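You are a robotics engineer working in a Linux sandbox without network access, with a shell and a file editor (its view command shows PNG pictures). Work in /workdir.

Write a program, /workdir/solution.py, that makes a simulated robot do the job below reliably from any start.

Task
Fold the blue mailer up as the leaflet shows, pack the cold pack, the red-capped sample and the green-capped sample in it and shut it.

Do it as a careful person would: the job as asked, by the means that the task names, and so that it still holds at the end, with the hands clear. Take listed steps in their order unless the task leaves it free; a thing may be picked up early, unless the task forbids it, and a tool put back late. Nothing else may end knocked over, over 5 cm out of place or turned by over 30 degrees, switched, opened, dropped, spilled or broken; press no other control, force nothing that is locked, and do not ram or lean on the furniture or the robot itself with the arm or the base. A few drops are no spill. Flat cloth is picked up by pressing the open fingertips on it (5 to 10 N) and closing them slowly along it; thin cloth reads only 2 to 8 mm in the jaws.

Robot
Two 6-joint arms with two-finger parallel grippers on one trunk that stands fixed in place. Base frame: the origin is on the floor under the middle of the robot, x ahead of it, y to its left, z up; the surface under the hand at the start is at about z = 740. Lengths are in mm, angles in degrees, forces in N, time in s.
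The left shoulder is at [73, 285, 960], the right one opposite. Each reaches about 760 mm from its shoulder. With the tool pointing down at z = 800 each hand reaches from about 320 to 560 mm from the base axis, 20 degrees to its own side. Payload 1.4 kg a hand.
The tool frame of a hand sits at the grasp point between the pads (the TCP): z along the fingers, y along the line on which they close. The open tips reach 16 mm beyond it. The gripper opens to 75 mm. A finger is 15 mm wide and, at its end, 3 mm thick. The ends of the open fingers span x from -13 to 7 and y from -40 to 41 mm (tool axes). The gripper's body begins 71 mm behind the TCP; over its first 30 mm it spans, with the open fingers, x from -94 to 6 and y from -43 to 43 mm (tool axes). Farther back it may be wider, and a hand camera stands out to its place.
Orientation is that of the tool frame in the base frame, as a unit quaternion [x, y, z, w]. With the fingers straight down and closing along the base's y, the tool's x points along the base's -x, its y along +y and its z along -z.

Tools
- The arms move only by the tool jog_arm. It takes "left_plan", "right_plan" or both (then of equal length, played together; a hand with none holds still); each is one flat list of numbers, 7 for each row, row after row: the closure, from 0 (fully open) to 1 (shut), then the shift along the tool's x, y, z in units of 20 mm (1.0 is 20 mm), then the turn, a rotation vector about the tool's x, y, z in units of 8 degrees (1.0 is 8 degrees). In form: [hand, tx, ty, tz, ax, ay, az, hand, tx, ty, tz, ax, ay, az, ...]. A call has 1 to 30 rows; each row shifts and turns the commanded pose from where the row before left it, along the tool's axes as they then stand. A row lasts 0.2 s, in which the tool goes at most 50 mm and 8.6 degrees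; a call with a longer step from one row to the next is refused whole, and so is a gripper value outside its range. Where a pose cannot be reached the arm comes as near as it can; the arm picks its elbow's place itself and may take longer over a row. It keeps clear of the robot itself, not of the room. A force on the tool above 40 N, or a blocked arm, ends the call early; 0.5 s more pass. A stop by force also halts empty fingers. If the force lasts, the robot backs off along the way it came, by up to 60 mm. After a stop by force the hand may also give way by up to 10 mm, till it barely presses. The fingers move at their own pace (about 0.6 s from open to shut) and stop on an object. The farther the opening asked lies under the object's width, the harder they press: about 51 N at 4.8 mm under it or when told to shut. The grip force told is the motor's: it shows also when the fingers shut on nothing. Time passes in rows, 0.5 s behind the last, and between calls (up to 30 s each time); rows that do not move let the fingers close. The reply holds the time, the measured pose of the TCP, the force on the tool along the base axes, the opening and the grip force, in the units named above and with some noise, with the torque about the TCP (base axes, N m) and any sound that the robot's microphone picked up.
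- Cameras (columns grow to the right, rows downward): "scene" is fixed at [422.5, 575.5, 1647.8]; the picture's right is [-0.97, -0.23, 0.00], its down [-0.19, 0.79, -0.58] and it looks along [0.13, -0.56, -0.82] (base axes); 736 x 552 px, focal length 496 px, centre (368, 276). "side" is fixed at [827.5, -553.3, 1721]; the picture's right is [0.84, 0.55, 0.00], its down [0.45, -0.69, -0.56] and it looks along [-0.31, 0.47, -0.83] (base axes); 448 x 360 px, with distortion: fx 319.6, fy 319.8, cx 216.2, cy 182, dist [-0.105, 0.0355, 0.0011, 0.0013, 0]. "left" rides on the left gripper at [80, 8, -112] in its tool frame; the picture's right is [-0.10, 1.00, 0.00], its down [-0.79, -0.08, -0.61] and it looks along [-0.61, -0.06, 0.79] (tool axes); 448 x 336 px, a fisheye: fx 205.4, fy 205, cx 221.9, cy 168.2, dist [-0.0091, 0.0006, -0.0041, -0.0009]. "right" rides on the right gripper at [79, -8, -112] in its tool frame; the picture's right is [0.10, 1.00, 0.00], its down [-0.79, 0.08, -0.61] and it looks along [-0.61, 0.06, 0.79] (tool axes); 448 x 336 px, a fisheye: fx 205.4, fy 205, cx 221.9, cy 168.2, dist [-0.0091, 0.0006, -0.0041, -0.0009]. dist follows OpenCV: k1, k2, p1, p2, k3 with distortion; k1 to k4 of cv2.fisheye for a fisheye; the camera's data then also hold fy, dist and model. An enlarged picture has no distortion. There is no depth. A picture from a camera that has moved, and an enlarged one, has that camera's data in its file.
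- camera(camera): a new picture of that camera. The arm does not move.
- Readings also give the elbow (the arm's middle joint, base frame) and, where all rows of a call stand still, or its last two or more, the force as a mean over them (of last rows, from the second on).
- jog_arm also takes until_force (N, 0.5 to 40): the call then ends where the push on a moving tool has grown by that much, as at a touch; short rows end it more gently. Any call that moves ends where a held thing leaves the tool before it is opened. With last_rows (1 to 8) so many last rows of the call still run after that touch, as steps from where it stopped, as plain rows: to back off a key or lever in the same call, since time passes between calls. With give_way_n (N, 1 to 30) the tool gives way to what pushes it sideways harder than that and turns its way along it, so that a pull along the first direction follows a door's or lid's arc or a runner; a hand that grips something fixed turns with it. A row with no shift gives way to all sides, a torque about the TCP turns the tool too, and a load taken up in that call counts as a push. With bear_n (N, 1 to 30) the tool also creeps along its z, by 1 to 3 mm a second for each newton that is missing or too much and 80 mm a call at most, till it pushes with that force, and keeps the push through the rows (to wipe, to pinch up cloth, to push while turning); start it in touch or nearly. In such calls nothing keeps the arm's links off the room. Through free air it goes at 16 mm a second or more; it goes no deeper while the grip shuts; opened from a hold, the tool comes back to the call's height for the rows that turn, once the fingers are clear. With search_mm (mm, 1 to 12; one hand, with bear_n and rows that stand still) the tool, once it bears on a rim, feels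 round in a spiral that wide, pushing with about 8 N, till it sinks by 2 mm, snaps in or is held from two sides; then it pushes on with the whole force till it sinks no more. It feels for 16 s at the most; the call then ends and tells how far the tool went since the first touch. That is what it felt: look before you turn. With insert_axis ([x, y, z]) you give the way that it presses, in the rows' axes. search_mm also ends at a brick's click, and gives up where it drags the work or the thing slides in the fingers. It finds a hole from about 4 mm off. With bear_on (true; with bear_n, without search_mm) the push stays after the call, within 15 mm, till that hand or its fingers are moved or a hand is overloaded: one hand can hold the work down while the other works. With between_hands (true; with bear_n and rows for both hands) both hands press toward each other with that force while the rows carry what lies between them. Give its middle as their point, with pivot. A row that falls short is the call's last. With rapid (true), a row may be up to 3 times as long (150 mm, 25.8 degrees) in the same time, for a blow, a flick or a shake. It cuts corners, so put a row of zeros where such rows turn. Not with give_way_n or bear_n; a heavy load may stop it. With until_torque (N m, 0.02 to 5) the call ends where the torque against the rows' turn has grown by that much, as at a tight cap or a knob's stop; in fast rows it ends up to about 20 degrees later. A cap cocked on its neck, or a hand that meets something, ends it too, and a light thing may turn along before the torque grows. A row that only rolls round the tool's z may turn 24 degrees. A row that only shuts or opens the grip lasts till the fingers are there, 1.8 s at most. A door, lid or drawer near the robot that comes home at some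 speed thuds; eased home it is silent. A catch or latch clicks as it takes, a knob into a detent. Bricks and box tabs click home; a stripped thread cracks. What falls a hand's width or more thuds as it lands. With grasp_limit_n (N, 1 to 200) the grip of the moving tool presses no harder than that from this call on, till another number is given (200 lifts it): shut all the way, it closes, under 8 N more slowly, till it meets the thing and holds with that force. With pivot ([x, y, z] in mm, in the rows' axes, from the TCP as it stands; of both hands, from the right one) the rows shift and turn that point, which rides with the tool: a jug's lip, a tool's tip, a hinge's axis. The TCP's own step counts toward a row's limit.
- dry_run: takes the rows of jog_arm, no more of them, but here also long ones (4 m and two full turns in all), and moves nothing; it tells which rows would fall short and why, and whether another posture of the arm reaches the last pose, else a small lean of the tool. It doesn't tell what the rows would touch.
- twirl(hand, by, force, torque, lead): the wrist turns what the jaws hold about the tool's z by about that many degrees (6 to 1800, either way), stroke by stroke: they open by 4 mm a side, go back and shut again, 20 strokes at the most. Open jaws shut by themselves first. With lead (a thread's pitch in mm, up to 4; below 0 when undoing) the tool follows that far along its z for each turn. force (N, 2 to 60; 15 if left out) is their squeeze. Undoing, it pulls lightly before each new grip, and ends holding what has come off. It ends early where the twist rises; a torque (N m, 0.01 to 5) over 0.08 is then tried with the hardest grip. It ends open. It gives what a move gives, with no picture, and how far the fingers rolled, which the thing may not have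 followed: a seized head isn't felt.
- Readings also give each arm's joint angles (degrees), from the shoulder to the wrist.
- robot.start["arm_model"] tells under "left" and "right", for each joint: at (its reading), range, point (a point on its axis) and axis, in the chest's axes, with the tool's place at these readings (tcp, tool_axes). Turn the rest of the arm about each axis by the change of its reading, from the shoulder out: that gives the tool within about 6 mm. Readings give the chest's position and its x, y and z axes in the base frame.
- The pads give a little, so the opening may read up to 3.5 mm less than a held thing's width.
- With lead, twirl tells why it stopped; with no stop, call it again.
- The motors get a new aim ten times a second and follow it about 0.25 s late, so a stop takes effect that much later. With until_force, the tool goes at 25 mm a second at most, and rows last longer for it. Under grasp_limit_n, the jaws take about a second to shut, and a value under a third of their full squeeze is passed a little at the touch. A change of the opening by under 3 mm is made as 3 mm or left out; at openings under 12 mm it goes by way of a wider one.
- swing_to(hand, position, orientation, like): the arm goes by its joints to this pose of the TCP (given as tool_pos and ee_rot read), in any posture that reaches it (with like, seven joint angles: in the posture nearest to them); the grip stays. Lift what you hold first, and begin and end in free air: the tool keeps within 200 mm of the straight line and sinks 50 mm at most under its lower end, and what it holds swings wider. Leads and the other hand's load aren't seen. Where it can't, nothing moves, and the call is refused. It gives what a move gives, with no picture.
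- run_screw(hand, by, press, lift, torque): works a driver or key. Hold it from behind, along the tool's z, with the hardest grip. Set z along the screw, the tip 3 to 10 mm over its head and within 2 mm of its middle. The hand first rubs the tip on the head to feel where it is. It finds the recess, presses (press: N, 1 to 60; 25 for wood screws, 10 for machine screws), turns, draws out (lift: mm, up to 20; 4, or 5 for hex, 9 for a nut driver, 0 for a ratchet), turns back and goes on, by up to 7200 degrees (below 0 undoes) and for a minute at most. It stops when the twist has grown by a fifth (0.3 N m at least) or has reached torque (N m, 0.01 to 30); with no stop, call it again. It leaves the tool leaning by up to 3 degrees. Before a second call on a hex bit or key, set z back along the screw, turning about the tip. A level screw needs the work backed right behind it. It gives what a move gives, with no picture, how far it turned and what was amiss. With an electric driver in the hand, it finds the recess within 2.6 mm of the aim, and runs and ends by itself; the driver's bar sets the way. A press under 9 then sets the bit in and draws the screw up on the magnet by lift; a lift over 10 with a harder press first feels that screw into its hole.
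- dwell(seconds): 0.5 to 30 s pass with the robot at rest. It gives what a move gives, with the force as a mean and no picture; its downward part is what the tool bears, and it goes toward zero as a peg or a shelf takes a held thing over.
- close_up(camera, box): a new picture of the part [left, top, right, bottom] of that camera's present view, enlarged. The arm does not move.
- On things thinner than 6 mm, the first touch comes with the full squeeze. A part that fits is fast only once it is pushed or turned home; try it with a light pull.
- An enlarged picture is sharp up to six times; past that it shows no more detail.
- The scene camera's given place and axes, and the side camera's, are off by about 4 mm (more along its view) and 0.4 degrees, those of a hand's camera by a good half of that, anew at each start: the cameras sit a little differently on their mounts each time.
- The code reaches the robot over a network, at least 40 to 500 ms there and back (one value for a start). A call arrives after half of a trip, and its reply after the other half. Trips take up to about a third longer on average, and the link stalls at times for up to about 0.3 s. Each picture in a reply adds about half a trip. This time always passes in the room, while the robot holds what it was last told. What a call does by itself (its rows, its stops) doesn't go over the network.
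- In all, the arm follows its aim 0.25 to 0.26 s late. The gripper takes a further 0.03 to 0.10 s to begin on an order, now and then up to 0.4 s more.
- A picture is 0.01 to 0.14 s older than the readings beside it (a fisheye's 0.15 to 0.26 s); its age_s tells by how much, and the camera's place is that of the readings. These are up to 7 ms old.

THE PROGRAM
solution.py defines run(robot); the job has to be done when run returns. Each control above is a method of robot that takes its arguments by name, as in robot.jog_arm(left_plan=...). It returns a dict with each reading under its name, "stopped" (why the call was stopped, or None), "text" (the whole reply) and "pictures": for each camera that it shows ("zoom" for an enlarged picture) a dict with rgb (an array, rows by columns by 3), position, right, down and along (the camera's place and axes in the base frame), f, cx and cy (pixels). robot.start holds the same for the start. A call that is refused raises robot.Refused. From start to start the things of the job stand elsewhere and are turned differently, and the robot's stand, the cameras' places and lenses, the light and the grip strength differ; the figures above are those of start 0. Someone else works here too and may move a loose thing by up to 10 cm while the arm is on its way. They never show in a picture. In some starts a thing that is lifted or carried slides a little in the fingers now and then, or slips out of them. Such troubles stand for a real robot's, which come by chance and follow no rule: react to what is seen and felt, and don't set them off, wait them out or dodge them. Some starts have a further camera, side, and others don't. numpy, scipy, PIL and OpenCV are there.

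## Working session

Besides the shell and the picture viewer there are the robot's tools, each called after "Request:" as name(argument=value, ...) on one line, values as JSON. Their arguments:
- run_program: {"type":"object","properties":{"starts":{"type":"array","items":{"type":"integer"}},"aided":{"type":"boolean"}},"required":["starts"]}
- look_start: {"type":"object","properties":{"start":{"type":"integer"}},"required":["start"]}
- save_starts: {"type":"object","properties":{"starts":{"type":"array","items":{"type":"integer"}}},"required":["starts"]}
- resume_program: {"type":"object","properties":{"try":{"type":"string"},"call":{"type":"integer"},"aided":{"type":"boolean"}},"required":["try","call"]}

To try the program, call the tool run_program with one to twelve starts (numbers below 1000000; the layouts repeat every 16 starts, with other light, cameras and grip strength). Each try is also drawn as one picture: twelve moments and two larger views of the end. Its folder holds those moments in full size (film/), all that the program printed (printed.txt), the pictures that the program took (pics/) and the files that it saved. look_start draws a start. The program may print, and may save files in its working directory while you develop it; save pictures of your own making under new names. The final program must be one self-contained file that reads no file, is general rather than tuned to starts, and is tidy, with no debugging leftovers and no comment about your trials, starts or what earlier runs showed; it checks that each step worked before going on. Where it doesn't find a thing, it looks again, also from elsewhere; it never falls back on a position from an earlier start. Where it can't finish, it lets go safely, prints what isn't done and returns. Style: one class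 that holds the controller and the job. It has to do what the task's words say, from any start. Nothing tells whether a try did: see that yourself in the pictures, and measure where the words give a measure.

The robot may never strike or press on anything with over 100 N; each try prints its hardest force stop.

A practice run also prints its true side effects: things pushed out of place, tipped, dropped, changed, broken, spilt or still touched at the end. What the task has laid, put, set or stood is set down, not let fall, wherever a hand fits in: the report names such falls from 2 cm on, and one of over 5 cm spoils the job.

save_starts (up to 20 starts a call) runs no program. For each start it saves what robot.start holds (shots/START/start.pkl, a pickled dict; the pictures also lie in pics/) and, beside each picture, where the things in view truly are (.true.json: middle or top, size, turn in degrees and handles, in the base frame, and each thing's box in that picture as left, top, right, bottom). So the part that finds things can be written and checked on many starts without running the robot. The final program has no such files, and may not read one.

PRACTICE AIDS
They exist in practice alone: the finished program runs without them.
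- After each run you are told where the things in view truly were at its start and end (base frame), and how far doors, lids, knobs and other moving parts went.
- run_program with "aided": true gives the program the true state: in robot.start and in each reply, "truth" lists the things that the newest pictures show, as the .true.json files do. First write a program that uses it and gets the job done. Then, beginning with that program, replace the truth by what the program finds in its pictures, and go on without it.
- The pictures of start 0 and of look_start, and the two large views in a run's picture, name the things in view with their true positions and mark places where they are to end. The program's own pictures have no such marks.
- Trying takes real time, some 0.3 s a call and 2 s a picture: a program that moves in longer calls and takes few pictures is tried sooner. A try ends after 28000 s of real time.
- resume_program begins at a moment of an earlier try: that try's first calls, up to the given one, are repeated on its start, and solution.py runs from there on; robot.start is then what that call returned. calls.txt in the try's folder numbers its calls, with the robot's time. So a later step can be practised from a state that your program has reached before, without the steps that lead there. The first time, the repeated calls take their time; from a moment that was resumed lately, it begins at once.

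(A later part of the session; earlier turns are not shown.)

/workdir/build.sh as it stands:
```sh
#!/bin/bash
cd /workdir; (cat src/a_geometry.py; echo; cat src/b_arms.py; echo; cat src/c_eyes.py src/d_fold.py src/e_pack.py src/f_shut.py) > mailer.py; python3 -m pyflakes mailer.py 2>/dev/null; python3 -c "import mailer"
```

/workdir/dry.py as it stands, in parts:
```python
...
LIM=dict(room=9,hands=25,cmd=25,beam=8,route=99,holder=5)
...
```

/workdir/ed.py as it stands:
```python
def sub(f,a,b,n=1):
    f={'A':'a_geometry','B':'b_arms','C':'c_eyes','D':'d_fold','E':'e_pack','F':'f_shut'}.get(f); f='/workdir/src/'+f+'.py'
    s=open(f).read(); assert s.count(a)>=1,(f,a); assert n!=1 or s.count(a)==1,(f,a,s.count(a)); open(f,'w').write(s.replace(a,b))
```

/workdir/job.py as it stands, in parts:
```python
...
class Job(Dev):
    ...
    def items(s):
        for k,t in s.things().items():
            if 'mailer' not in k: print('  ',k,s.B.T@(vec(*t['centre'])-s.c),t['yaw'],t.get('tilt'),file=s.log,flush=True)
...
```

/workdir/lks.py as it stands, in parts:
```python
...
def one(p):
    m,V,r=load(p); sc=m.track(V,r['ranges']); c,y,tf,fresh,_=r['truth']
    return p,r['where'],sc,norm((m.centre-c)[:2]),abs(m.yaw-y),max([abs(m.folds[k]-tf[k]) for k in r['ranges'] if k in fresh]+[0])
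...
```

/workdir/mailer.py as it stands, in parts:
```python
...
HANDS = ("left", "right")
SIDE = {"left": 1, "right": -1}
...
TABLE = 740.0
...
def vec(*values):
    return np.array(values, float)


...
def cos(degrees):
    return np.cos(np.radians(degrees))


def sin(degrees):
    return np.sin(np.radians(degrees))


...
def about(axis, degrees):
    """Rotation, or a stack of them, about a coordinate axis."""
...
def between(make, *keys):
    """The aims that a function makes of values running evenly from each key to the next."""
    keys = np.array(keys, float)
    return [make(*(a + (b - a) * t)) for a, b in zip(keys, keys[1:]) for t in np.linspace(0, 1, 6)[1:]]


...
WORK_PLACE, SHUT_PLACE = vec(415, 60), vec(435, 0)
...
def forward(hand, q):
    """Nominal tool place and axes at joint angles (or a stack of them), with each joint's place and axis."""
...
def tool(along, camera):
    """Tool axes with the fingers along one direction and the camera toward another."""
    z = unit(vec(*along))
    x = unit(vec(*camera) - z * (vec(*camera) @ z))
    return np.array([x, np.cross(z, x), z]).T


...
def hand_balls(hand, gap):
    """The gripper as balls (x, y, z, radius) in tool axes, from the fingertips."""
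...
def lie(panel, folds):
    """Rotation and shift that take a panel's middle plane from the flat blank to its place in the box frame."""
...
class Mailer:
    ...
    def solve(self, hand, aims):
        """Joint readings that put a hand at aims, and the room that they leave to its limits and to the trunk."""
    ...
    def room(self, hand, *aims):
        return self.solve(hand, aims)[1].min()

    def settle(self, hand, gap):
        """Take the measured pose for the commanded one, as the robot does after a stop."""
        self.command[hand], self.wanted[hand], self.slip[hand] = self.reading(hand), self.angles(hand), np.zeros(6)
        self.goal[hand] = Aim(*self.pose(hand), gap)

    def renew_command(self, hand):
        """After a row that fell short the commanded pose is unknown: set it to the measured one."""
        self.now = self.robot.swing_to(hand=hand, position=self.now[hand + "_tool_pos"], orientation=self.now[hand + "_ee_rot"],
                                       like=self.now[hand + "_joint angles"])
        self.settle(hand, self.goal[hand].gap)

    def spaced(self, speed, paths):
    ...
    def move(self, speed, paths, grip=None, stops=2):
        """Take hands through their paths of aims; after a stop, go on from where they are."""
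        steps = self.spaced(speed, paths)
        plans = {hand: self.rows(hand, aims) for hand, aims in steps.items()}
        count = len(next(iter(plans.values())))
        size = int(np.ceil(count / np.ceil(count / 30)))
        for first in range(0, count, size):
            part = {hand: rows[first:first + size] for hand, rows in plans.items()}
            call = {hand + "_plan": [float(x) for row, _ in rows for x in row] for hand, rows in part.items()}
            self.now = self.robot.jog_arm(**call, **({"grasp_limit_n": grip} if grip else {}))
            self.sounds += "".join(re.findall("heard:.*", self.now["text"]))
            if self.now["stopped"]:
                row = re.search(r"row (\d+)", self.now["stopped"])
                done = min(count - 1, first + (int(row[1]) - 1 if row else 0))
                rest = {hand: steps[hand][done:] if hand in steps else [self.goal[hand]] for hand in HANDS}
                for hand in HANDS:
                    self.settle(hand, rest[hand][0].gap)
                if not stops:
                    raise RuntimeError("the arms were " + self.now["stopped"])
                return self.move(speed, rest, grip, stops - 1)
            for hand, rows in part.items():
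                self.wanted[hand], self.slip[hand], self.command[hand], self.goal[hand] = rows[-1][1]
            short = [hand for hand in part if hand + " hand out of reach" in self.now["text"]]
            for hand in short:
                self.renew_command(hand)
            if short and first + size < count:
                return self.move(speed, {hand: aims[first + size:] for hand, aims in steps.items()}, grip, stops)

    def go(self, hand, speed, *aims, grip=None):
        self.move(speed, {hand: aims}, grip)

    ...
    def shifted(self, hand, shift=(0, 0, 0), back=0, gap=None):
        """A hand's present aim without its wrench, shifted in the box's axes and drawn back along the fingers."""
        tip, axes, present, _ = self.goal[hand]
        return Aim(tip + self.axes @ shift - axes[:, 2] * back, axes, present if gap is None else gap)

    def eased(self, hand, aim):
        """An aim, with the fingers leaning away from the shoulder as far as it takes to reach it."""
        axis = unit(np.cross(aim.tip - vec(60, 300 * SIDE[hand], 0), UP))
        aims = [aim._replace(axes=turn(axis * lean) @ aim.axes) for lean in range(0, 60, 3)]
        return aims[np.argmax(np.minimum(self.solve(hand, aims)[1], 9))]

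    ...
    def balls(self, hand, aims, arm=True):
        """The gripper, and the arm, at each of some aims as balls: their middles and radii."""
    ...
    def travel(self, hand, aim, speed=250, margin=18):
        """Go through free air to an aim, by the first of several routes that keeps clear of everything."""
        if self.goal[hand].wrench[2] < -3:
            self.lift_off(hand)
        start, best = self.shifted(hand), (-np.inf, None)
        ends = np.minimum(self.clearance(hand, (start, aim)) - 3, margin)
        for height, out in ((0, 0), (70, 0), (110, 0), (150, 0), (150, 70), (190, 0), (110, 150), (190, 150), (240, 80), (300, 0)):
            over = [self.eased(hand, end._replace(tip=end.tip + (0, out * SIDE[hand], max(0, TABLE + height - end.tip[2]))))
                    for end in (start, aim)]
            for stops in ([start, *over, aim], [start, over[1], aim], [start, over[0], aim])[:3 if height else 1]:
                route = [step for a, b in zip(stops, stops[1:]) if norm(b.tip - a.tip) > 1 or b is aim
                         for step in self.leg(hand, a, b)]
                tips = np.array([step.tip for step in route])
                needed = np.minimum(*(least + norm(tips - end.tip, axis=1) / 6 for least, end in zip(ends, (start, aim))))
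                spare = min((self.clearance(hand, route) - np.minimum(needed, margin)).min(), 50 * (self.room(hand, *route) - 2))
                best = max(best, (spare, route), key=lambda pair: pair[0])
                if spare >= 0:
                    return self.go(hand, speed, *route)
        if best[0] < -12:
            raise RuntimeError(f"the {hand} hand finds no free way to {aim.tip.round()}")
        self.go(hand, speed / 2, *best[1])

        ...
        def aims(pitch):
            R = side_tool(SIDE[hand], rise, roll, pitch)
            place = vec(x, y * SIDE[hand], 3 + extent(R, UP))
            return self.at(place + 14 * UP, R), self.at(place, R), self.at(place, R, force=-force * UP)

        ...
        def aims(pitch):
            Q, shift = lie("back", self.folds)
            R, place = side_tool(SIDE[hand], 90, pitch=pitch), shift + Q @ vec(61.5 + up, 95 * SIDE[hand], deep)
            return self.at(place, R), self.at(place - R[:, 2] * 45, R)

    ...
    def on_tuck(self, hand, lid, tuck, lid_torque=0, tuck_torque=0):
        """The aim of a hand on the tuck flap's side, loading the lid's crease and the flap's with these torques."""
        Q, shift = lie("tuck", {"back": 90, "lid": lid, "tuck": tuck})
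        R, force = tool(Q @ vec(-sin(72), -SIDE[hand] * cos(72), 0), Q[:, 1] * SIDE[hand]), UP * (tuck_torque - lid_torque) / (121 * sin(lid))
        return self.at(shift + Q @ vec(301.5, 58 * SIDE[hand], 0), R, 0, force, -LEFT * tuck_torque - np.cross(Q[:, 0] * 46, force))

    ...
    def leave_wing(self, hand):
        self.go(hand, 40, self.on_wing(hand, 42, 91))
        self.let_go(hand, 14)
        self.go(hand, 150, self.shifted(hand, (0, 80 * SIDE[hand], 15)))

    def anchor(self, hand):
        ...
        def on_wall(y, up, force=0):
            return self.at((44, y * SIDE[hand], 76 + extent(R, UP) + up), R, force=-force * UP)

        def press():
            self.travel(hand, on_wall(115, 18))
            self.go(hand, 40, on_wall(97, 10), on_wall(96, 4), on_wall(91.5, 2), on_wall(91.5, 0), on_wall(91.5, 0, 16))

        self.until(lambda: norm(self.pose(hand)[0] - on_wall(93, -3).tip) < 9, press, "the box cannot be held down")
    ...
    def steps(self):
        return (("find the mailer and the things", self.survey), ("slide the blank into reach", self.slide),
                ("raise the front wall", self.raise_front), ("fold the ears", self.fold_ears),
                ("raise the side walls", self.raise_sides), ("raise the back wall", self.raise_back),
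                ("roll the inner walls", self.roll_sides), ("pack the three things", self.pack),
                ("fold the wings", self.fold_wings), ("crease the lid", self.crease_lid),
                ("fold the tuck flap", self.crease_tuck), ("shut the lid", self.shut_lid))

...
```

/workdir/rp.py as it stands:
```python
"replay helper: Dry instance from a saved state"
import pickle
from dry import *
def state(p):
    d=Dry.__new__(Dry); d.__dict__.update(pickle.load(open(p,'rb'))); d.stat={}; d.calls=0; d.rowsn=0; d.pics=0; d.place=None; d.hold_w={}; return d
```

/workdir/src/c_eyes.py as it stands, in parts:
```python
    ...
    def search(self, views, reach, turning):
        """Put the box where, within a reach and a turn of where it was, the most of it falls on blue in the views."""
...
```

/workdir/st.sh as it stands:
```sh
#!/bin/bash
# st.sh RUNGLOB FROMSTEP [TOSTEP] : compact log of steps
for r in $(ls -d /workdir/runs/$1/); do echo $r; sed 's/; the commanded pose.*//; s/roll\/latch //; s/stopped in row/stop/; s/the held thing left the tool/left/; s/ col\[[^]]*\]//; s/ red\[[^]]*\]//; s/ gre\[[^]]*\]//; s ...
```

```bash
cd /workdir; ./st.sh '092_start[135]' 8 | cut -c1-190; V=xxx ./st.sh '092_start4' 8 | cut -c1-190
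```

```text
/workdir/runs/092_start1/
815 ==== 8 fold the wings
820 approach/travel l[63 161 189] e[0 -0 1] g36
824 approach/travel r[63 -163 188] e[0 -1 0] g36
824 LOOK fold_wings/take/approach [0.49 0.52 0.52 0.52] d[0.5 -1.0] 0.0 lt 84/92
828 fold_wings/take l[62 137 151] e[-1 1 0] g36 r[61 -137 150] e[-2 -1 -1] g36
830 take/pinch l[62 136 146] e[-1 0 -4] g2 r[62 -137 149] e[-1 -1 -1] g2
831 wait 0.6 [2.2 2.4]
835 fold_wings l[63 138 149] e[-1 2 -2] g2 r[64 -136 150] e[-0 -0 -0] g2 lid=-2 box[428 -13 742 -3 1]
835 LOOK fold_wings [0.82] d[1.7 -1.6] 0.0 lt 83/92
842 >> stop 29 (left hand): the arm was blocked (arm near the other arm)
843 >> left hand OOR: row 1 (row 1: the arm would meet the other arm; short by 3.0 mm and 3.0 degrees)
843 >> right hand OOR: row 1 (row 1: the arm would meet the other arm; short by 2.0 mm and 3.0 degrees)
844 fold_wings l[14 82 148] e[-0 0 0] g2 r[14 -83 150] e[0 0 0] g2 lw=94 rw=96 box[429 -15 742 -2 0]
844 fold_wings l[14 82 148] e[-0 0 0] g2 r[14 -83 150] e[0 0 0] g2
845 >> stop 2 (left hand): the arm was blocked (arm near the other arm)
846 >> right hand OOR: row 1 (row 1: the arm would meet the other arm; short by 3.0 mm and 5.0 degrees)
847 fold_wings l[11 81 147] e[34 -1 46] g2 F[0 0 -1] r[15 -83 148] e[0 0 0] g2 lid=1 box[430 -17 742 -1 0]
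847 fold_wings l[11 81 147] e[34 -1 46] g2 F[0 0 -1] r[15 -83 148] e[0 0 0] g2
847 LOOK fold_wings [0.44 0.28 0.14 0.13] d[-0.4 -0.6] 0.1 lid 30/1 lt 83/92 rw 92/97
847 saved s9 422
847 ==== 9 crease the lid
850 >> left hand OOR: row 1 (row 1: the arm would meet the other arm; short by 5.0 mm and 2.0 degrees)
851 crease_lid l[12 82 146] e[0 0 0] g2 rw=97
852 >> right hand OOR: row 1 (row 1: the arm would meet the other arm; short by 6.0 mm and 6.0 degrees)
853 crease_lid/leave_wing r[11 -81 148] e[0 0 0] g2
855 >> right hand OOR: row 6 (row 6: the arm would meet the other arm; short by 14.0 mm and 1.0 degrees)
856 leave_wing/let_go r[11 -81 148] e[0 0 0] g14 rw=92
857 crease_lid/leave_wing r[12 -163 165] e[1 -2 2] g14 rw=45
865 approach/travel r[-78 -72 231] e[-2 -1 -2] g38
865 LOOK crease_lid/take/approach [0.40 0.23 0.23 0.15] d[0.0 -0.9] -0.2 lid 30/1 lt 83/92 rw 92/45
865 FAIL 9 RuntimeError('the mailer does not look as it should') [('crease_lid', 1322), ('take', 734), ('approach', 723), ('look', 88), ('look', 79), ('look', 715)]
870 withdraw/let_go l[-7 86 163] e[-2 5 -8] g14 lw=82 box[423 -21 741 4 0]
872 withdraw/let_go r[-95 -81 257] e[0 -0 2] g50 F=90
/workdir/runs/092_start3/
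857 ==== 8 fold the wings
862 approach/travel l[63 161 188] e[0 0 -0] g36
867 approach/travel r[63 -162 189] e[0 -1 2] g36
867 LOOK fold_wings/take/approach [0.74] d[1.1 0.1] -0.0 lt 82/87 rt 85/92
869 fold_wings/take l[63 134 152] e[0 -2 1] g36 r[62 -136 151] e[-1 -0 1] g36
871 take/pinch l[62 134 148] e[-1 -2 -3] g2 r[62 -137 149] e[-1 -1 -2] g2
873 wait 0.6 [2.4 2.4]
875 fold_wings l[63 135 148] e[-1 -1 -3] g2 r[63 -136 150] e[-1 0 -1] g2 box[431 4 742 1 0]
875 LOOK fold_wings [0.85] d[3.0 -0.6] -0.1 lt 82/87 rt 84/92
882 >> stop 29 (left hand): the arm was blocked (arm near the other arm)
883 >> stop 1 (left hand): the arm was blocked (arm near the other arm)
884 >> stop 1 (left hand): the arm was blocked (arm near the other arm)
884 FAIL 8 RuntimeError('the arms were stop 1 (left hand): the arm was blocked (arm near the other arm)
887 withdraw/let_go l[-1 87 171] e[-1 3 -3] g14 lw=51 rw=94
889 withdraw/let_go r[-4 -86 171] e[-1 -5 -4] g14 rw=53 box[426 9 741 -3 0]
/workdir/runs/092_start5/
1136 ==== 8 fold the wings
1143 approach/travel l[63 162 188] e[0 1 0] g36
1148 approach/travel r[63 -160 187] e[-0 1 -1] g36
1148 LOOK fold_wings/take/approach [0.65 0.67 0.79] d[2.1 -0.6] 0.2 lid -6/0 rt 82/91
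1152 fold_wings/take l[63 136 151] e[0 0 0] g36 r[61 -135 146] e[-2 1 -4] g36
1156 take/pinch l[63 137 148] e[0 1 -3] g2 r[63 -135 145] e[-0 1 -6] g2
1157 wait 0.6 [2.4 2.4]
1160 fold_wings l[63 136 149] e[-1 0 -2] g2 r[65 -136 147] e[1 0 -3] g2 box[438 11 743 2 1]
1160 LOOK fold_wings [0.81] d[0.3 0.5] 0.1 rt 81/91
1169 fold_wings l[15 83 149] e[-1 2 -3] g2 r[13 -81 147] e[-4 1 -4] g2 lw=97 rw=97
1170 >> left hand OOR: row 2 (row 2: the arm would meet the other arm; short by 5.0 mm and 4.0 degrees)
1171 fold_wings l[16 83 148] e[0 0 0] g2 r[11 -79 146] e[34 2 45] g2 F[0 0 -1] lw=99 box[438 14 742 0 0]
1171 LOOK fold_wings [0.42 0.26 0.14 0.10] d[-2.1 0.7] 0.4 lid 29/0 lw 92/99 rt 81/91
1171 saved s9 479
1171 ==== 9 crease the lid
1178 crease_lid l[-6 81 134] e[17 -2 33] g3 F[0 0 -3] lid=14 lw=87 rw=106 box[449 -4 752 10 6]
1179 crease_lid/leave_wing r[18 -83 149] e[41 5 49] g2 rw=102
1182 leave_wing/let_go r[-5 -81 189] e[61 6 77] g14 tuck=-8 lw=84 rw=59 box[458 -7 758 14 10]
1184 crease_lid/leave_wing r[6 -158 202] e[73 8 75] g14 F=89
1190 >> right hand OOR: row 24 (row 24: joint 4 at its end (1 is at the shoulder); short by 5.0 mm and 2.0 degrees)
1191 approach/travel r[63 -76 277] e[0 0 0] g35 B=91
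1191 LOOK crease_lid/take/approach [0.12 0.31 0.31 0.28] d[-20.5 22.9] -13.7 lid 29/15 tuck 0/-8 lw 92/84 rw 91/59
1191 FAIL 9 RuntimeError('the mailer does not look as it should') [('crease_lid', 1322), ('take', 734), ('approach', 723), ('look', 88), ('look', 79), ('look', 715)]
1199 withdraw/let_go l[-52 82 109] e[0 1 1] g14 lid=-1 lw=57 box[457 -7 741 15 0]
/workdir/runs/092_start4/
828 ==== 8 fold the wings
833 approach/travel l[63 162 186] e[-0 0 -1] g36
837 approach/travel r[62 -163 187] e[-1 -2 -1] g36
837 LOOK fold_wings/take/approach [0.50 0.50 0.51 0.52] d[-0.7 -0.7] -0.2 lt 85/92
841 fold_wings/take l[64 138 151] e[1 2 0] g36 r[61 -137 149] e[-2 -1 -2] g36
843 take/pinch l[63 137 148] e[1 1 -3] g2 r[61 -137 144] e[-1 -1 -6] g2
844 wait 0.6 [2.4 2.4]
847 fold_wings l[65 137 150] e[1 1 -1] g2 r[62 -137 146] e[-2 -1 -5] g2 lid=-2 box[440 12 742 1 1]
847 LOOK fold_wings [0.74] d[0.3 -0.4] -0.1 lt 84/92
854 fold_wings l[15 81 150] e[-2 -0 -1] g2 r[14 -83 146] e[-2 -1 -5] g2 lw=98 rw=98
858 fold_wings l[-23 80 99] e[-0 -1 -1] g2 F[0 0 -1] r[-25 -84 94] e[-2 -2 -7] g2 F[0 0 -1] box[441 10 741 -1 0]
858 LOOK fold_wings [0.79] d[-1.6 0.6] 0.2 lid 42/-1? lw 92/98 lt 84/92
858 saved s9 428
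858 ==== 9 crease the lid
859 crease_lid l[-24 82 99] e[-1 -1 -2] g2 F[0 0 -3]
860 crease_lid/leave_wing r[-26 -90 94] e[-3 -3 -6] g2 rw=88 box[439 9 742 -2 0]
863 leave_wing/let_go r[-68 -87 113] e[-1 -1 1] g14 lid=40
864 crease_lid/leave_wing r[-68 -168 128] e[-1 -2 1] g14
870 approach/travel r[-77 -74 230] e[-1 -2 -3] g38 B=91
870 LOOK crease_lid/take/approach [0.70 0.70 0.70 0.70] d[0.5 0.4] -0.0 lt 84/92
874 crease_lid/take r[-49 -61 198] e[-1 -3 -3] g38
877 take/pinch r[-47 -59 199] e[1 -1 -1] g2
878 wait 0.6 [2.4 2.4]
879 crease_lid r[-50 -57 198] e[0 1 -1] g2 F[0 0 -3] tuck=2
880 crease_lid/leave_wing l[-26 87 99] e[-2 0 -2] g2 lw=90
882 leave_wing/let_go l[-67 88 111] e[-0 1 -1] g14 lw=88
883 crease_lid/leave_wing l[-68 167 126] e[-2 -0 -1] g14
888 park/travel l[-17 285 148] e[-1 0 -2] g14
888 LOOK crease_lid [0.81] d[-0.0 -3.4] 0.3 lid 42/41 lt 84/92
892 crease_lid r[-99 -58 125] e[-3 -0 -7] g2 F[0 0 -3] lid=71 tuck=-2 box[438 7 741 -1 0]
892 LOOK crease_lid [0.64 0.64 0.64 0.63] d[-0.2 -4.4] -0.2 lid 69/71
898 press/travel l[43 117 96] e[-1 2 -0] g0
901 anchor/press l[45 95 74] e[1 4 -5] g0 F[0 0 -16]
905 crease_lid/bend r[-51 -53 188] e[0 5 6] g3 F[0 0 7] l[44 96 74] e[-0 5 -5] g0 F[0 0 -16] lid=34 tuck=44 lw=90 lt=94 li=86 box[438 6 744 -1 1]
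911 wait 5 [0.0 2.7]
912 crease_lid/bend r[-70 -56 173] e[-1 2 -2] g2 F[0 0 -1] l[44 95 74] e[-0 3 -5] g0 F[0 0 -16] lid=46 tuck=22 box[437 6 741 -1 0]
915 bend/let_go r[-110 -74 190] e[-1 -2 1] g40
921 park/travel r[12 -285 147] e[-2 -0 -3] g40 F=90
921 LOOK crease_lid/bend [0.86] d[-1.5 1.2] -0.7 lid 48/46 tuck 27/22 lt 84/94 li 92/85
921 saved s10 457
921 ==== 10 fold the tuck flap
924 >> stop 6 (right hand): the arm was blocked (forearm on something outside)
926 >> stop 6 (right hand): the arm was blocked (forearm on something outside)
928 >> stop 8 (right hand): the arm was blocked (forearm on something outside)
928 FAIL 10 RuntimeError('the arms were stop 8 (right hand): the arm was blocked (forearm on something outside)
931 withdraw/let_go l[43 108 97] e[-0 1 -4] g12 lw=88 box[437 -3 741 -3 0]
934 withdraw/let_go r[-38 -334 213] e[-7 21 -5] g52
936 park/travel l[-16 287 148] e[0 3 -2] g12
938 park/travel r[30 -293 147] e[13 -9 -3] g52
```

```bash
cd /workdir; cat > w1.py <<'X'
from rp import *
S=[state(f'runs/{r}/s8.pkl') for r in ('092_start1','092_start3','092_start4','092_start5','089_start10','089_start2')]
def on_wing(s,hand,lid,fold,lean,px=210.5,py=136):
    side=SIDE[hand]; folds={"back":89,"lid":lid,("wing",side):fold}
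    Q,shift=lie(("wing",side),folds)
    return s.at(shift+Q@vec(px,py*side,0),tool(Q@vec(-cos(lean),-side*sin(lean),0),Q[:,1]*side))
def dist(s,A):
    B=[s.balls(h,[A[h]]) for h in HANDS]
    return (norm(B[0][0][0][:,None]-B[1][0][0][None],axis=2)-B[0][1][:,None]-B[1][1]).min()
if __name__=='__main__':
  for X0 in (435,460,480,500):
    for ll,lr in ((34,34),(42,34),(44,32),(50,32),(42,42),(50,50)):
        o=f'{X0} {ll} {lr}: '
        for fold in (94,98):
            D=[];Rm=[]
            for s in S:
                s.centre,s.yaw=vec(X0,0,TABLE),0
                D.append([dist(s,{'left':on_wing(s,'left',l,fold,ll),'right':on_wing(s,'right',l,fold,lr)}) for l in (0,20,42)])
                Rm.append([min(s.room(h,on_wing(s,h,l,f,k)) for h,k in zip(HANDS,(ll,lr))) for l,f in ((0,0),(0,50),(0,fold),(42,fold))])
            o+=f' f{fold} d{np.min(D,0).round()} room{np.min(Rm,0).round()}'
        print(o)
X
python3 w1.py
```

```text
435 34 34:  f94 d[ 5.  8. 33.] room[20. 58. 51. 26.] f98 d[-13. -10.  13.] room[20. 58. 49. 29.]
435 42 34:  f94 d[13. 16. 45.] room[20. 58. 51.  3.] f98 d[-6. -5. 24.] room[20. 58. 49.  7.]
435 44 32:  f94 d[18. 22. 50.] room[19. 55. 48. -3.] f98 d[-1.  3. 30.] room[19. 55. 46.  1.]
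435 50 32:  f94 d[27. 34. 67.] room[ 19.  51.  48. -21.] f98 d[ 8. 13. 48.] room[ 19.  51.  46. -18.]
435 42 42:  f94 d[ 3. 11. 50.] room[23. 60. 57.  2.] f98 d[-18. -12.  27.] room[23. 60. 58.  6.]
435 50 50:  f94 d[ 3. 18. 65.] room[ 26.  51.  55. -23.] f98 d[-22.  -9.  43.] room[ 26.  51.  52. -20.]
460 34 34:  f94 d[ 8. 13. 38.] room[14. 56. 50. 26.] f98 d[-9. -6. 19.] room[14. 56. 47. 29.]
460 42 34:  f94 d[17. 21. 49.] room[14. 56. 50.  5.] f98 d[-3.  1. 29.] room[14. 56. 47.  8.]
460 44 32:  f94 d[22. 26. 54.] room[13. 53. 47. -1.] f98 d[ 3.  7. 35.] room[13. 53. 44.  3.]
460 50 32:  f94 d[31. 39. 69.] room[ 13.  53.  47. -17.] f98 d[11. 18. 50.] room[ 13.  53.  44. -15.]
460 42 42:  f94 d[ 7. 16. 53.] room[18. 67. 62.  4.] f98 d[-15.  -6.  31.] room[18. 67. 59.  7.]
460 50 50:  f94 d[ 7. 23. 65.] room[ 21.  57.  57. -19.] f98 d[-18.  -3.  43.] room[ 21.  57.  54. -16.]
480 34 34:  f94 d[11. 16. 41.] room[ 7. 54. 48. 26.] f98 d[-7. -2. 23.] room[ 7. 54. 46. 29.]
480 42 34:  f94 d[19. 24. 52.] room[ 7. 54. 48.  7.] f98 d[ 0.  4. 32.] room[ 7. 54. 46. 10.]
480 44 32:  f94 d[25. 30. 57.] room[ 6. 50. 45.  1.] f98 d[ 6. 11. 38.] room[ 6. 50. 43.  4.]
480 50 32:  f94 d[33. 42. 71.] room[  6.  50.  45. -14.] f98 d[14. 22. 52.] room[  6.  50.  43. -12.]
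480 42 42:  f94 d[ 9. 19. 55.] room[12. 68. 61.  5.] f98 d[-12.  -3.  34.] room[12. 68. 58.  8.]
480 50 50:  f94 d[10. 26. 64.] room[ 16.  62.  58. -16.] f98 d[-15.   1.  43.] room[ 16.  62.  55. -14.]
500 34 34:  f94 d[13. 19. 44.] room[-42.  52.  47.  27.] f98 d[-5.  1. 25.] room[-42.  52.  44.  30.]
500 42 34:  f94 d[22. 28. 55.] room[-42.  52.  47.   9.] f98 d[ 3.  8. 35.] room[-42.  52.  44.  11.]
500 44 32:  f94 d[27. 33. 59.] room[-50.  48.  43.   4.] f98 d[ 8. 14. 40.] room[-50.  48.  41.   6.]
500 50 32:  f94 d[36. 45. 71.] room[-50.  48.  43. -11.] f98 d[16. 25. 53.] room[-50.  48.  41.  -9.]
500 42 42:  f94 d[12. 22. 57.] room[-12.  66.  60.   7.] f98 d[-10.   0.  36.] room[-12.  66.  57.  10.]
500 50 50:  f94 d[12. 29. 64.] room[  3.  67.  59. -13.] f98 d[-12.   4.  42.] room[  3.  67.  56. -11.]
```

```bash
cd /workdir; cat > w2.py <<'X'
from w1 import *
np.set_printoptions(precision=1,suppress=True,linewidth=200)
def nom(s,A):
    B=[]
    for h in HANDS:
        q=s.solve(h,[A[h]])[0][0]; p,R,_=forward(h,q); a=Aim(p+R@TIP,R,0)
        loc=hand_balls(h,0); m=a.tip+loc[:,:3]@R.T; r=loc[:,3]
        mm,rr=s.balls(h,[A[h]]); n=len(loc)
        B.append((np.r_[m,mm[0][n:]],rr))
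    return (norm(B[0][0][:,None]-B[1][0][None],axis=2)-B[0][1][:,None]-B[1][1]).min()
if __name__=='__main__':
  for s in S:
    for h in HANDS: print(h[0],s.errors[h][:12])
    s.centre,s.yaw=vec(435,0,TABLE),0
    A={h:on_wing(s,h,0,98,34) for h in HANDS}; print('   ',dist(s,A).round(),nom(s,A).round())
X
python3 w2.py
```

```text
l [ 3.1  0.7  0.3  0.8 -1.8  1.8  1.4  2.   4.6  0.2 -1.  -0.2]
r [ 1.3  0.1 -0.6 -4.   1.9  4.  -1.4 -2.   0.3 -0.3 -0.2  0.3]
    -13.0 -13.0
l [-0.   0.6  0.  -2.  -1.4  1.8 -0.2  1.3  4.5  0.2 -0.8 -0.2]
r [-0.7  1.3  0.3 -1.4  0.3  2.   0.2 -1.3  9.4  0.1 -1.4  0.2]
    -9.0 -9.0
l [-2.   0.5  0.  -1.7  1.7 -1.9 -1.2 -0.   5.4 -0.2 -0.4 -0. ]
r [-1.2  0.6  0.1  2.7 -0.9 -1.   1.2  0.   1.2 -0.2 -0.6  0. ]
    4.0 4.0
l [-1.6  0.9 -0.  -2.5 -0.   1.  -1.3  0.1  6.7  0.1 -0.8 -0. ]
r [-1.8  0.8  0.4  1.5  0.2 -0.7  1.3 -0.1  5.2  0.  -1.1  0. ]
    -2.0 -2.0
l [-1.   0.7  0.1 -1.4 -0.9  1.3 -0.7 -0.5  5.7  0.1 -1.   0.1]
r [-0.8  0.5  0.7  1.  -1.4 -3.2  0.7  0.5  3.6 -0.3 -1.1 -0.1]
    2.0 2.0
l [ 0.3  0.8  0.2  1.4 -0.5  4.8  0.3 -0.1  4.5  0.1 -0.8 -0. ]
r [ 0.5  0.9  0.3  0.2 -1.1  3.3 -0.3  0.1  7.   0.1 -1.4 -0. ]
    -2.0 -2.0
```

```bash
cd /workdir; cat > w3.py <<'X'
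from w1 import *
for X0,Y0,yaw in ((435,0,0),(460,0,0),(460,0,10),(460,0,-10),(460,0,20),(460,0,-20),(460,60,0),(460,-60,0),(460,60,10),(460,60,-10),(460,-60,10),(460,-60,-10)):
    for ll,lr in ((34,34),(40,33)):
        o=f'{X0} {Y0} {yaw} {ll} {lr}: '
        for fold in (95,):
            D=[];Rm=[];T=[]
            for s in S:
                s.centre,s.yaw=vec(X0,Y0,TABLE),yaw
                D.append([dist(s,{'left':on_wing(s,'left',l,fold,ll),'right':on_wing(s,'right',l,fold,lr)}) for l in (0,20,42)])
                Rm.append([min(s.room(h,on_wing(s,h,l,f,k)) for h,k in zip(HANDS,(ll,lr))) for l,f in ((0,0),(0,50),(0,fold),(42,fold))])
                T.append([dist(s,{'left':on_wing(s,'left',42,f,ll),'right':s.on_tuck('right',42,0)}) for f in (96,92)])
            o+=f' f{fold} d{np.min(D,0).round()} room{np.min(Rm,0).round()} tuck{np.min(T,0).round()}'
        print(o)
X
python3 w3.py
```

```text
435 0 0 34 34:  f95 d[ 0.  3. 28.] room[20. 58. 51. 26.] tuck[ 4. 13.]
435 0 0 40 33:  f95 d[ 7.  9. 36.] room[20. 57. 49. 10.] tuck[19. 28.]
460 0 0 34 34:  f95 d[ 4.  8. 33.] room[14. 56. 49. 26.] tuck[ 5. 14.]
460 0 0 40 33:  f95 d[11. 14. 41.] room[14. 54. 48. 11.] tuck[20. 29.]
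460 0 10 34 34:  f95 d[10. 11. 29.] room[-58.  50.  46.  18.] tuck[-4.  7.]
460 0 10 40 33:  f95 d[15. 17. 40.] room[-60.  49.  50.  21.] tuck[12. 23.]
460 0 -10 34 34:  f95 d[ 2.  6. 26.] room[-54.  52.  44.  20.] tuck[11. 19.]
460 0 -10 40 33:  f95 d[ 7. 10. 31.] room[-48.  58.  43.   5.] tuck[21. 30.]
460 0 20 34 34:  f95 d[14. 11. 15.] room[-223.   42.   40.   15.] tuck[-15.  -8.]
460 0 20 40 33:  f95 d[13. 12. 21.] room[-221.   41.   45.   10.] tuck[-0.  7.]
460 0 -20 34 34:  f95 d[3. 4. 9.] room[-218.   43.   38.   15.] tuck[15. 23.]
460 0 -20 40 33:  f95 d[ 4.  5. 11.] room[-229.   53.   37.    2.] tuck[22. 31.]
460 60 0 34 34:  f95 d[ 5. 10. 34.] room[11. 55. 42. 18.] tuck[ 9. 18.]
460 60 0 40 33:  f95 d[11. 14. 39.] room[11. 53. 41.  1.] tuck[21. 30.]
460 -60 0 34 34:  f95 d[ 6. 10. 33.] room[10. 55. 44. 16.] tuck[ 2. 11.]
460 -60 0 40 33:  f95 d[15. 18. 43.] room[10. 54. 53. 19.] tuck[18. 28.]
460 60 10 34 34:  f95 d[ 8. 11. 33.] room[-99.  49.  46.  26.] tuck[ 2. 11.]
460 60 10 40 33:  f95 d[13. 17. 42.] room[-103.   48.   44.   12.] tuck[17. 27.]
460 60 -10 34 34:  f95 d[ 5.  9. 23.] room[-40.  50.  36.  12.] tuck[14. 23.]
460 60 -10 40 33:  f95 d[ 7. 10. 26.] room[-46.  56.  35.  -4.] tuck[23. 32.]
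460 -60 10 34 34:  f95 d[14. 13. 26.] room[-43.  49.  38.  11.] tuck[-10.   1.]
460 -60 10 40 33:  f95 d[17. 17. 37.] room[-43.  48.  45.  14.] tuck[ 6. 17.]
460 -60 -10 34 34:  f95 d[ 1.  6. 29.] room[-95.  51.  48.  26.] tuck[ 8. 16.]
460 -60 -10 40 33:  f95 d[ 9. 13. 37.] room[-75.  58.  49.  14.] tuck[21. 29.]
```

```bash
cd /workdir; cat > p1.py <<'X'
from ed import sub
sub('A','WORK_PLACE, SHUT_PLACE = vec(415, 60), vec(435, 0)','WORK_PLACE, SHUT_PLACE = vec(415, 60), vec(450, -35)')
sub('F','''        """The aim of a hand on a wing's upper edge, bearing a share of the lid's spring."""
        side, folds = SIDE[hand], {"back": 89, "lid": lid, ("wing", SIDE[hand]): fold}
        (Q, shift), across = lie(("wing", side), folds), lie("lid", folds)[0][:, 0]
        R, place = tool(Q @ vec(-cos(34), -side * sin(34), 0), Q[:, 1] * side), shift + Q @ vec(210.5, 136 * side, 0)
''','''        """The aim of a hand on a wing's upper edge, bearing a share of the lid's spring. The hands lean differently, so
        that their wrists pass each other."""
        side, folds, lean = SIDE[hand], {"back": 89, "lid": lid, ("wing", SIDE[hand]): fold}, 38 + 5 * SIDE[hand]
        (Q, shift), across = lie(("wing", side), folds), lie("lid", folds)[0][:, 0]
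        R, place = tool(Q @ vec(-cos(lean), -side * sin(lean), 0), Q[:, 1] * side), shift + Q @ vec(210.5, 136 * side, 0)
''')
sub('F','''for fold in np.linspace(0, 98, 15)] for hand in HANDS})
        self.move(40, {hand: [self.on_wing(hand, lid, 98, share=.5) for lid in np.linspace(0, 42, 9)] for hand in HANDS})
''','''for fold in np.linspace(0, 94, 15)] for hand in HANDS})
        self.move(40, {hand: between(partial(self.on_wing, hand), (0, 94, .5), (42, 97, .5)) for hand in HANDS})
''')
sub('F','self.on_wing(other, 42, 96, share=1)','self.on_wing(other, 42, 94, share=1)')
X
python3 p1.py; ./build.sh; cat > w4.py <<'X'
from rp import *
import mailer,sys
R=('092_start1','092_start3','092_start4','092_start5','089_start10','089_start2')
for P in eval(sys.argv[1]):
  mailer.SHUT_PLACE=vec(*P); print(P)
  for r in R:
    d=state(f'runs/{r}/s8.pkl'); bad=[]; ymin=[0]
    om=d.move
    def mv(speed,paths,grip=None,stops=2):
        if 'right' in paths:
            m,rr=d.balls('right',list(paths['right'])); ymin[0]=min(ymin[0],(m[...,1]-rr).min())
        om(speed,paths,grip,stops)
    d.move=mv
    for name,step in d.steps()[8:]:
        try: step()
        except RuntimeError as e: bad.append(f'FAIL {name}: {e} {[x.name for x in traceback.extract_tb(e.__traceback__)][1:-1]}'); break
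    print(' ',r[4:],f'ymin {ymin[0]:.0f}',*bad,'; '.join(f'{k} {w} {v:.0f}' for (k,w),v in d.stat.items() if v<LIM[k] and k!='cmd' and k!='holder'),flush=True)
X
python3 w4.py '[(450,-35),(435,-35)]'
```

```text
(450, -35)
  start1 ymin -371 FAIL crease the lid: the left hand cannot reach [382. 132. 860.] ['crease_lid', 'leave_wing', 'go', 'go', 'mv', 'move'] room take/approach/travel 5; hands fold_wings 21; room crease_lid/leave_wing -6; room crease_lid/leave_wing/let_go 7
  start3 ymin -495 FAIL crease the lid: the left hand cannot reach [382. 132. 860.] ['crease_lid', 'leave_wing', 'go', 'go', 'mv', 'move'] room take/approach/travel 6; hands fold_wings 16; room crease_lid/leave_wing -4; room crease_lid/leave_wing/let_go 9
  start4 ymin -375 FAIL crease the lid: the left hand cannot reach [382. 132. 860.] ['crease_lid', 'leave_wing', 'go', 'go', 'mv', 'move'] room take/approach/travel 5; hands fold_wings 24; room crease_lid/leave_wing -6; room crease_lid/leave_wing/let_go 7
  start5 ymin -492 FAIL crease the lid: the left hand cannot reach [382. 132. 860.] ['crease_lid', 'leave_wing', 'go', 'go', 'mv', 'move'] room take/approach/travel 6; hands fold_wings 18; room crease_lid/leave_wing -4; room crease_lid/leave_wing/let_go 9
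  start10 ymin -371 FAIL crease the lid: the left hand cannot reach [382. 132. 860.] ['crease_lid', 'leave_wing', 'go', 'go', 'mv', 'move'] room take/approach/travel 6; hands fold_wings 24; room crease_lid/leave_wing -5; room crease_lid/leave_wing/let_go 8
  start2 ymin -488 FAIL crease the lid: the left hand cannot reach [382. 132. 860.] ['crease_lid', 'leave_wing', 'go', 'go', 'mv', 'move'] room take/approach/travel 6; room crease_lid 8; room crease_lid/leave_wing -8; room crease_lid/leave_wing/let_go 5
(435, -35)
  start1 ymin -338 FAIL crease the lid: the right hand cannot reach [ 368. -202.  868.] ['crease_lid', 'leave_wing', 'go', 'go', 'mv', 'move'] hands fold_wings 18; room crease_lid/leave_wing 1
  start3 ymin -495 FAIL crease the lid: the left hand cannot reach [367. 132. 860.] ['crease_lid', 'leave_wing', 'go', 'go', 'mv', 'move'] room take/approach/travel 3; hands fold_wings 13; room crease_lid/leave_wing -5; room crease_lid/leave_wing/let_go 8
  start4 ymin -385 FAIL crease the lid: the left hand cannot reach [367. 132. 860.] ['crease_lid', 'leave_wing', 'go', 'go', 'mv', 'move'] room take/approach/travel 3; hands fold_wings 21; room crease_lid/leave_wing -7; room crease_lid/leave_wing/let_go 6
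  start5 ymin -492 FAIL crease the lid: the left hand cannot reach [367. 132. 860.] ['crease_lid', 'leave_wing', 'go', 'go', 'mv', 'move'] room take/approach/travel 3; hands fold_wings 15; room crease_lid/leave_wing -5; room crease_lid/leave_wing/let_go 8
  start10 ymin -382 FAIL crease the lid: the left hand cannot reach [367. 132. 860.] ['crease_lid', 'leave_wing', 'go', 'go', 'mv', 'move'] room take/approach/travel 4; hands fold_wings 21; room crease_lid/leave_wing -6; room crease_lid/leave_wing/let_go 8
  start2 ymin -488 FAIL crease the lid: the left hand cannot reach [367. 132. 860.] ['crease_lid', 'leave_wing', 'go', 'go', 'mv', 'move'] room take/approach/travel 4; hands fold_wings 23; room crease_lid 8; room crease_lid/leave_wing -9; room crease_lid/leave_wing/let_go 5
```

```bash
cd /workdir; cat > p1.py <<'X'
from ed import sub
sub('A','vec(450, -35)','vec(450, -25)')
sub('F','''        self.go(hand, 150, self.shifted(hand, (0, 80 * SIDE[hand], 15)))
''','''        aside = self.shifted(hand, (0, 80 * SIDE[hand], 15))
        self.go(hand, 150, aside._replace(axes=about(Y, 25) @ aside.axes))
''')
sub('F','''            self.go(hand, 40, on_wall(97, 10), on_wall(96, 4), on_wall(91.5, 2), on_wall(91.5, 0), on_wall(91.5, 0, 16))
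''','''            self.go(hand, 40, on_wall(100, 10), on_wall(98, 5), on_wall(91.5, 3), on_wall(91.5, 0), on_wall(91.5, 0, 16))
''')
sub('B','''        for height, out in ((0, 0), (70, 0), (110, 0), (150, 0), (150, 70), (190, 0), (110, 150), (190, 150), (240, 80), (300, 0)):
            over = [self.eased(hand, end._replace(tip=end.tip + (0, out * SIDE[hand], max(0, TABLE + height - end.tip[2]))))
                    for end in (start, aim)]
''','''        for height, out in ((0, 0), (70, 0), (110, 0), (150, 0), (150, 170), (190, 0), (110, 260), (190, 260), (240, 170), (300, 0)):
            over = []
            for end in (start, aim):
                aside = max(0, out - (end.tip - self.centre)[1] * SIDE[hand]) * SIDE[hand] if out else 0
                over.append(self.eased(hand, end._replace(tip=end.tip + (0, aside, max(0, TABLE + height - end.tip[2])))))
''')
sub('B','''            if self.now["stopped"]:
                row = re.search(r"row (\\d+)", self.now["stopped"])
                done = min(count - 1, first + (int(row[1]) - 1 if row else 0))
                rest = {hand: steps[hand][done:] if hand in steps else [self.goal[hand]] for hand in HANDS}
                for hand in HANDS:
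                    self.settle(hand, rest[hand][0].gap)
                if not stops:
                    raise RuntimeError("the arms were " + self.now["stopped"])
                return self.move(speed, rest, grip, stops - 1)
            for hand, rows in part.items():
                self.wanted[hand], self.slip[hand], self.command[hand], self.goal[hand] = rows[-1][1]
            short = [hand for hand in part if hand + " hand out of reach" in self.now["text"]]
            for hand in short:
                self.renew_command(hand)
            if short and first + size < count:
                return self.move(speed, {hand: aims[first + size:] for hand, aims in steps.items()}, grip, stops)
''','''            short = re.search(r"out of reach.*", self.now["text"])
            trouble = self.now["stopped"] or short and short[0]
            if trouble:
                row = re.search(r"row (\\d+)", trouble)
                done = min(count - 1, first + (int(row[1]) - bool(self.now["stopped"]) if row else 0))
                rest = {hand: steps[hand][done:] if hand in steps else [self.goal[hand]] for hand in HANDS}
                for hand in HANDS:
                    if hand in steps and not self.now["stopped"]:
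                        self.renew_command(hand)
                    self.settle(hand, rest[hand][0].gap)
                if stops:
                    return self.move(speed, rest, grip, stops - 1)
                if any(norm(aims[-1].tip - self.goal[hand].tip) > 15 for hand, aims in steps.items()):
                    raise RuntimeError(f"an arm cannot go on ({trouble})")
                return
            for hand, rows in part.items():
                self.wanted[hand], self.slip[hand], self.command[hand], self.goal[hand] = rows[-1][1]
''')
sub('B','''                                       like=self.now[hand + "_joint angles"])
        self.settle(hand, self.goal[hand].gap)
''','''                                       like=self.now[hand + "_joint angles"])
''')
X
python3 p1.py; ./build.sh; grep -h "out of reach" runs/09*/log.txt | cut -c1-250 | head -8;  python3 w4.py '[(450,-25)]'
```

```text
1123 >> right hand out of reach, approached as far as the arm can: row 3 (row 3: the arm would meet the other arm; short by 6.0 mm and 0.0 degrees)
1128 >> right hand out of reach, approached as far as the arm can: row 1 (row 1: the arm would meet the other arm; short by 12.0 mm and 2.0 degrees)
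843 >> left hand out of reach, approached as far as the arm can: row 1 (row 1: the arm would meet the other arm; short by 3.0 mm and 3.0 degrees)
843 >> right hand out of reach, approached as far as the arm can: row 1 (row 1: the arm would meet the other arm; short by 2.0 mm and 3.0 degrees)
846 >> right hand out of reach, approached as far as the arm can: row 1 (row 1: the arm would meet the other arm; short by 3.0 mm and 5.0 degrees)
850 >> left hand out of reach, approached as far as the arm can: row 1 (row 1: the arm would meet the other arm; short by 5.0 mm and 2.0 degrees)
852 >> right hand out of reach, approached as far as the arm can: row 1 (row 1: the arm would meet the other arm; short by 6.0 mm and 6.0 degrees)
855 >> right hand out of reach, approached as far as the arm can: row 6 (row 6: the arm would meet the other arm; short by 14.0 mm and 1.0 degrees)
(450, -25)
  start1 ymin -473 hands fold_wings 20; room crease_lid 8; room crease_lid/leave_wing 5; room crease_lid/leave_wing/let_go 5
  start3 ymin -495 hands fold_wings 16; room crease_lid/leave_wing 7; room crease_lid/leave_wing/let_go 7
  start4 ymin -458 hands fold_wings 24; room crease_lid 8; room crease_lid/leave_wing 6; room crease_lid/leave_wing/let_go 5; room crease_lid/bend 8
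  start5 ymin -492 hands fold_wings 17; room crease_lid/leave_wing 8; room crease_lid/leave_wing/let_go 7
  start10 ymin -462 hands fold_wings 24; room crease_lid/leave_wing 7; room crease_lid/leave_wing/let_go 6
  start2 ymin -488 room fold_wings 9; room crease_lid 6; room crease_lid/leave_wing 4; room crease_lid/leave_wing/let_go 3
```

```bash
cd /workdir; cat > p1.py <<'X'
from ed import sub
sub('B','''            short = re.search(r"out of reach.*", self.now["text"])
            trouble = self.now["stopped"] or short and short[0]
            if trouble:
                row = re.search(r"row (\\d+)", trouble)
                done = min(count - 1, first + (int(row[1]) - bool(self.now["stopped"]) if row else 0))
                rest = {hand: steps[hand][done:] if hand in steps else [self.goal[hand]] for hand in HANDS}
                for hand in HANDS:
                    if hand in steps and not self.now["stopped"]:
                        self.renew_command(hand)
                    self.settle(hand, rest[hand][0].gap)
                if stops:
                    return self.move(speed, rest, grip, stops - 1)
                if any(norm(aims[-1].tip - self.goal[hand].tip) > 15 for hand, aims in steps.items()):
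                    raise RuntimeError(f"an arm cannot go on ({trouble})")
                return
''','''            stopped, short = self.now["stopped"], "".join(re.findall("out of reach.*", self.now["text"]))
            if stopped or short:
                row = re.search(r"row (\\d+)", stopped or short)
                done = min(count - 1, first + (int(row[1]) - bool(stopped) if row else 0))
                rest = {hand: steps[hand][done:] if hand in steps else [self.goal[hand]] for hand in (HANDS if stopped else steps)}
                for hand, aims in rest.items():
                    if not stopped:
                        self.renew_command(hand)
                    self.settle(hand, aims[0].gap)
                if stops:
                    return self.move(speed, rest, grip, stops - 1)
                if any(norm(aims[-1].tip - self.goal[hand].tip) > 15 for hand, aims in rest.items()):
                    raise RuntimeError(f"an arm cannot go on ({stopped or short})")
                return
''')
sub('B','def move(self, speed, paths, grip=None, stops=2):','def move(self, speed, paths, grip=None, stops=3):')
sub('B','if room.min() < 1:','if room.min() < -4:')
sub('B','''"""After a row that fell short the commanded pose is unknown: set it to the measured one."""''','''"""After a row that fell short the commanded pose is unknown: have it set to the measured one."""''')
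sub('F','38 + 5 * SIDE[hand]','37.5 + 4.5 * SIDE[hand]')
X
python3 p1.py; sed -i 's/stops=2/stops=3/' dev.py dry.py w4.py; ./build.sh; cat lks.py lk.py | head -70
```

```text
"lks.py GLOB: tracker statistics"
from lk import *
from multiprocessing import Pool
def one(p):
    m,V,r=load(p); sc=m.track(V,r['ranges']); c,y,tf,fresh,_=r['truth']
    return p,r['where'],sc,norm((m.centre-c)[:2]),abs(m.yaw-y),max([abs(m.folds[k]-tf[k]) for k in r['ranges'] if k in fresh]+[0])
if __name__=='__main__':
    P=sorted(sum((glob.glob('runs/'+g+'.pkl') for g in sys.argv[1].split()),[])); R=Pool(2).map(one,P); W={}
    for r in R: W.setdefault(r[1],[]).append(r[2:])
    for w,v in W.items():
        v=np.array(v)
        if v[:,0].min()<.7 or v[:,1].max()>3 or v[:,3].max()>6: print(f'{w:38s} n{len(v)} share {v[:,0].min():.2f}/{np.median(v[:,0]):.2f} d {np.median(v[:,1]):.1f}/{v[:,1].max():.1f} yaw {v[:,2].max():.1f} fold {v[:,3].max():.0f}')
    v=np.array([r[2:] for r in R]); print(len(v),v.mean(0).round(3))
"lk.py GLOB [draw]: replay the tracker on saved looks"
import pickle,glob,sys,time
from mailer import *
from dev import SH,f
from u1 import draw
class Off(Mailer):
    def __init__(s): pass
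def load(p):
    r=pickle.load(open(p,'rb')); m=Off(); m.centre,m.yaw,m.folds=r['prior'][0],r['prior'][1],dict(r['prior'][2]); V=[]
    for v in r['views']:
        colour=cv2.GaussianBlur(v['lens']['rgb'].astype(np.float32),(0,0),.6); b=np.log((colour[...,2]+5)/(colour[...,0]+5))
        V.append({**v,'free':np.float32(v['free']),'colour':colour,'red':colour[...,0].copy(),'blue':np.clip((b-.12)/.25,0,1)})
    return m,V,r
def report(m,r,sc):
    o=f"{r['where']} {sc:.2f} "
    if 'truth' in r:
        c,y,tf,fresh,_=r['truth']; o+=f"d{f((m.centre-c)[:2],1)} {m.yaw-y:.1f} "+' '.join(f"{SH[k]} {m.folds[k]:.0f}/{tf[k]:.0f}{'' if k in fresh else '?'}" for k in tf if abs(m.folds[k]-tf[k])>4)
    else: o+=f"{f(m.centre[:2])} {m.yaw:.1f} "+' '.join(f"{SH[k]} {v:.0f}" for k,v in m.folds.items() if abs(v)>2)
    return o
if __name__=='__main__':
    ims=[]
    for p in sorted(sum((glob.glob('runs/'+g+'.pkl') for g in sys.argv[1].split()),[])):
        m,V,r=load(p); sc=m.track(V,r['ranges']); print(p[5:8],p[-7:-4],report(m,r,sc))
        if len(sys.argv)>2: ims.append(np.hstack([draw(m,v) for v in V]))
    if ims: cv2.imwrite('/tmp/a.png',cv2.resize((255*(np.vstack(ims)/255)**.7).astype('u1'),None,fx=.75,fy=.75,interpolation=cv2.INTER_AREA))
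```

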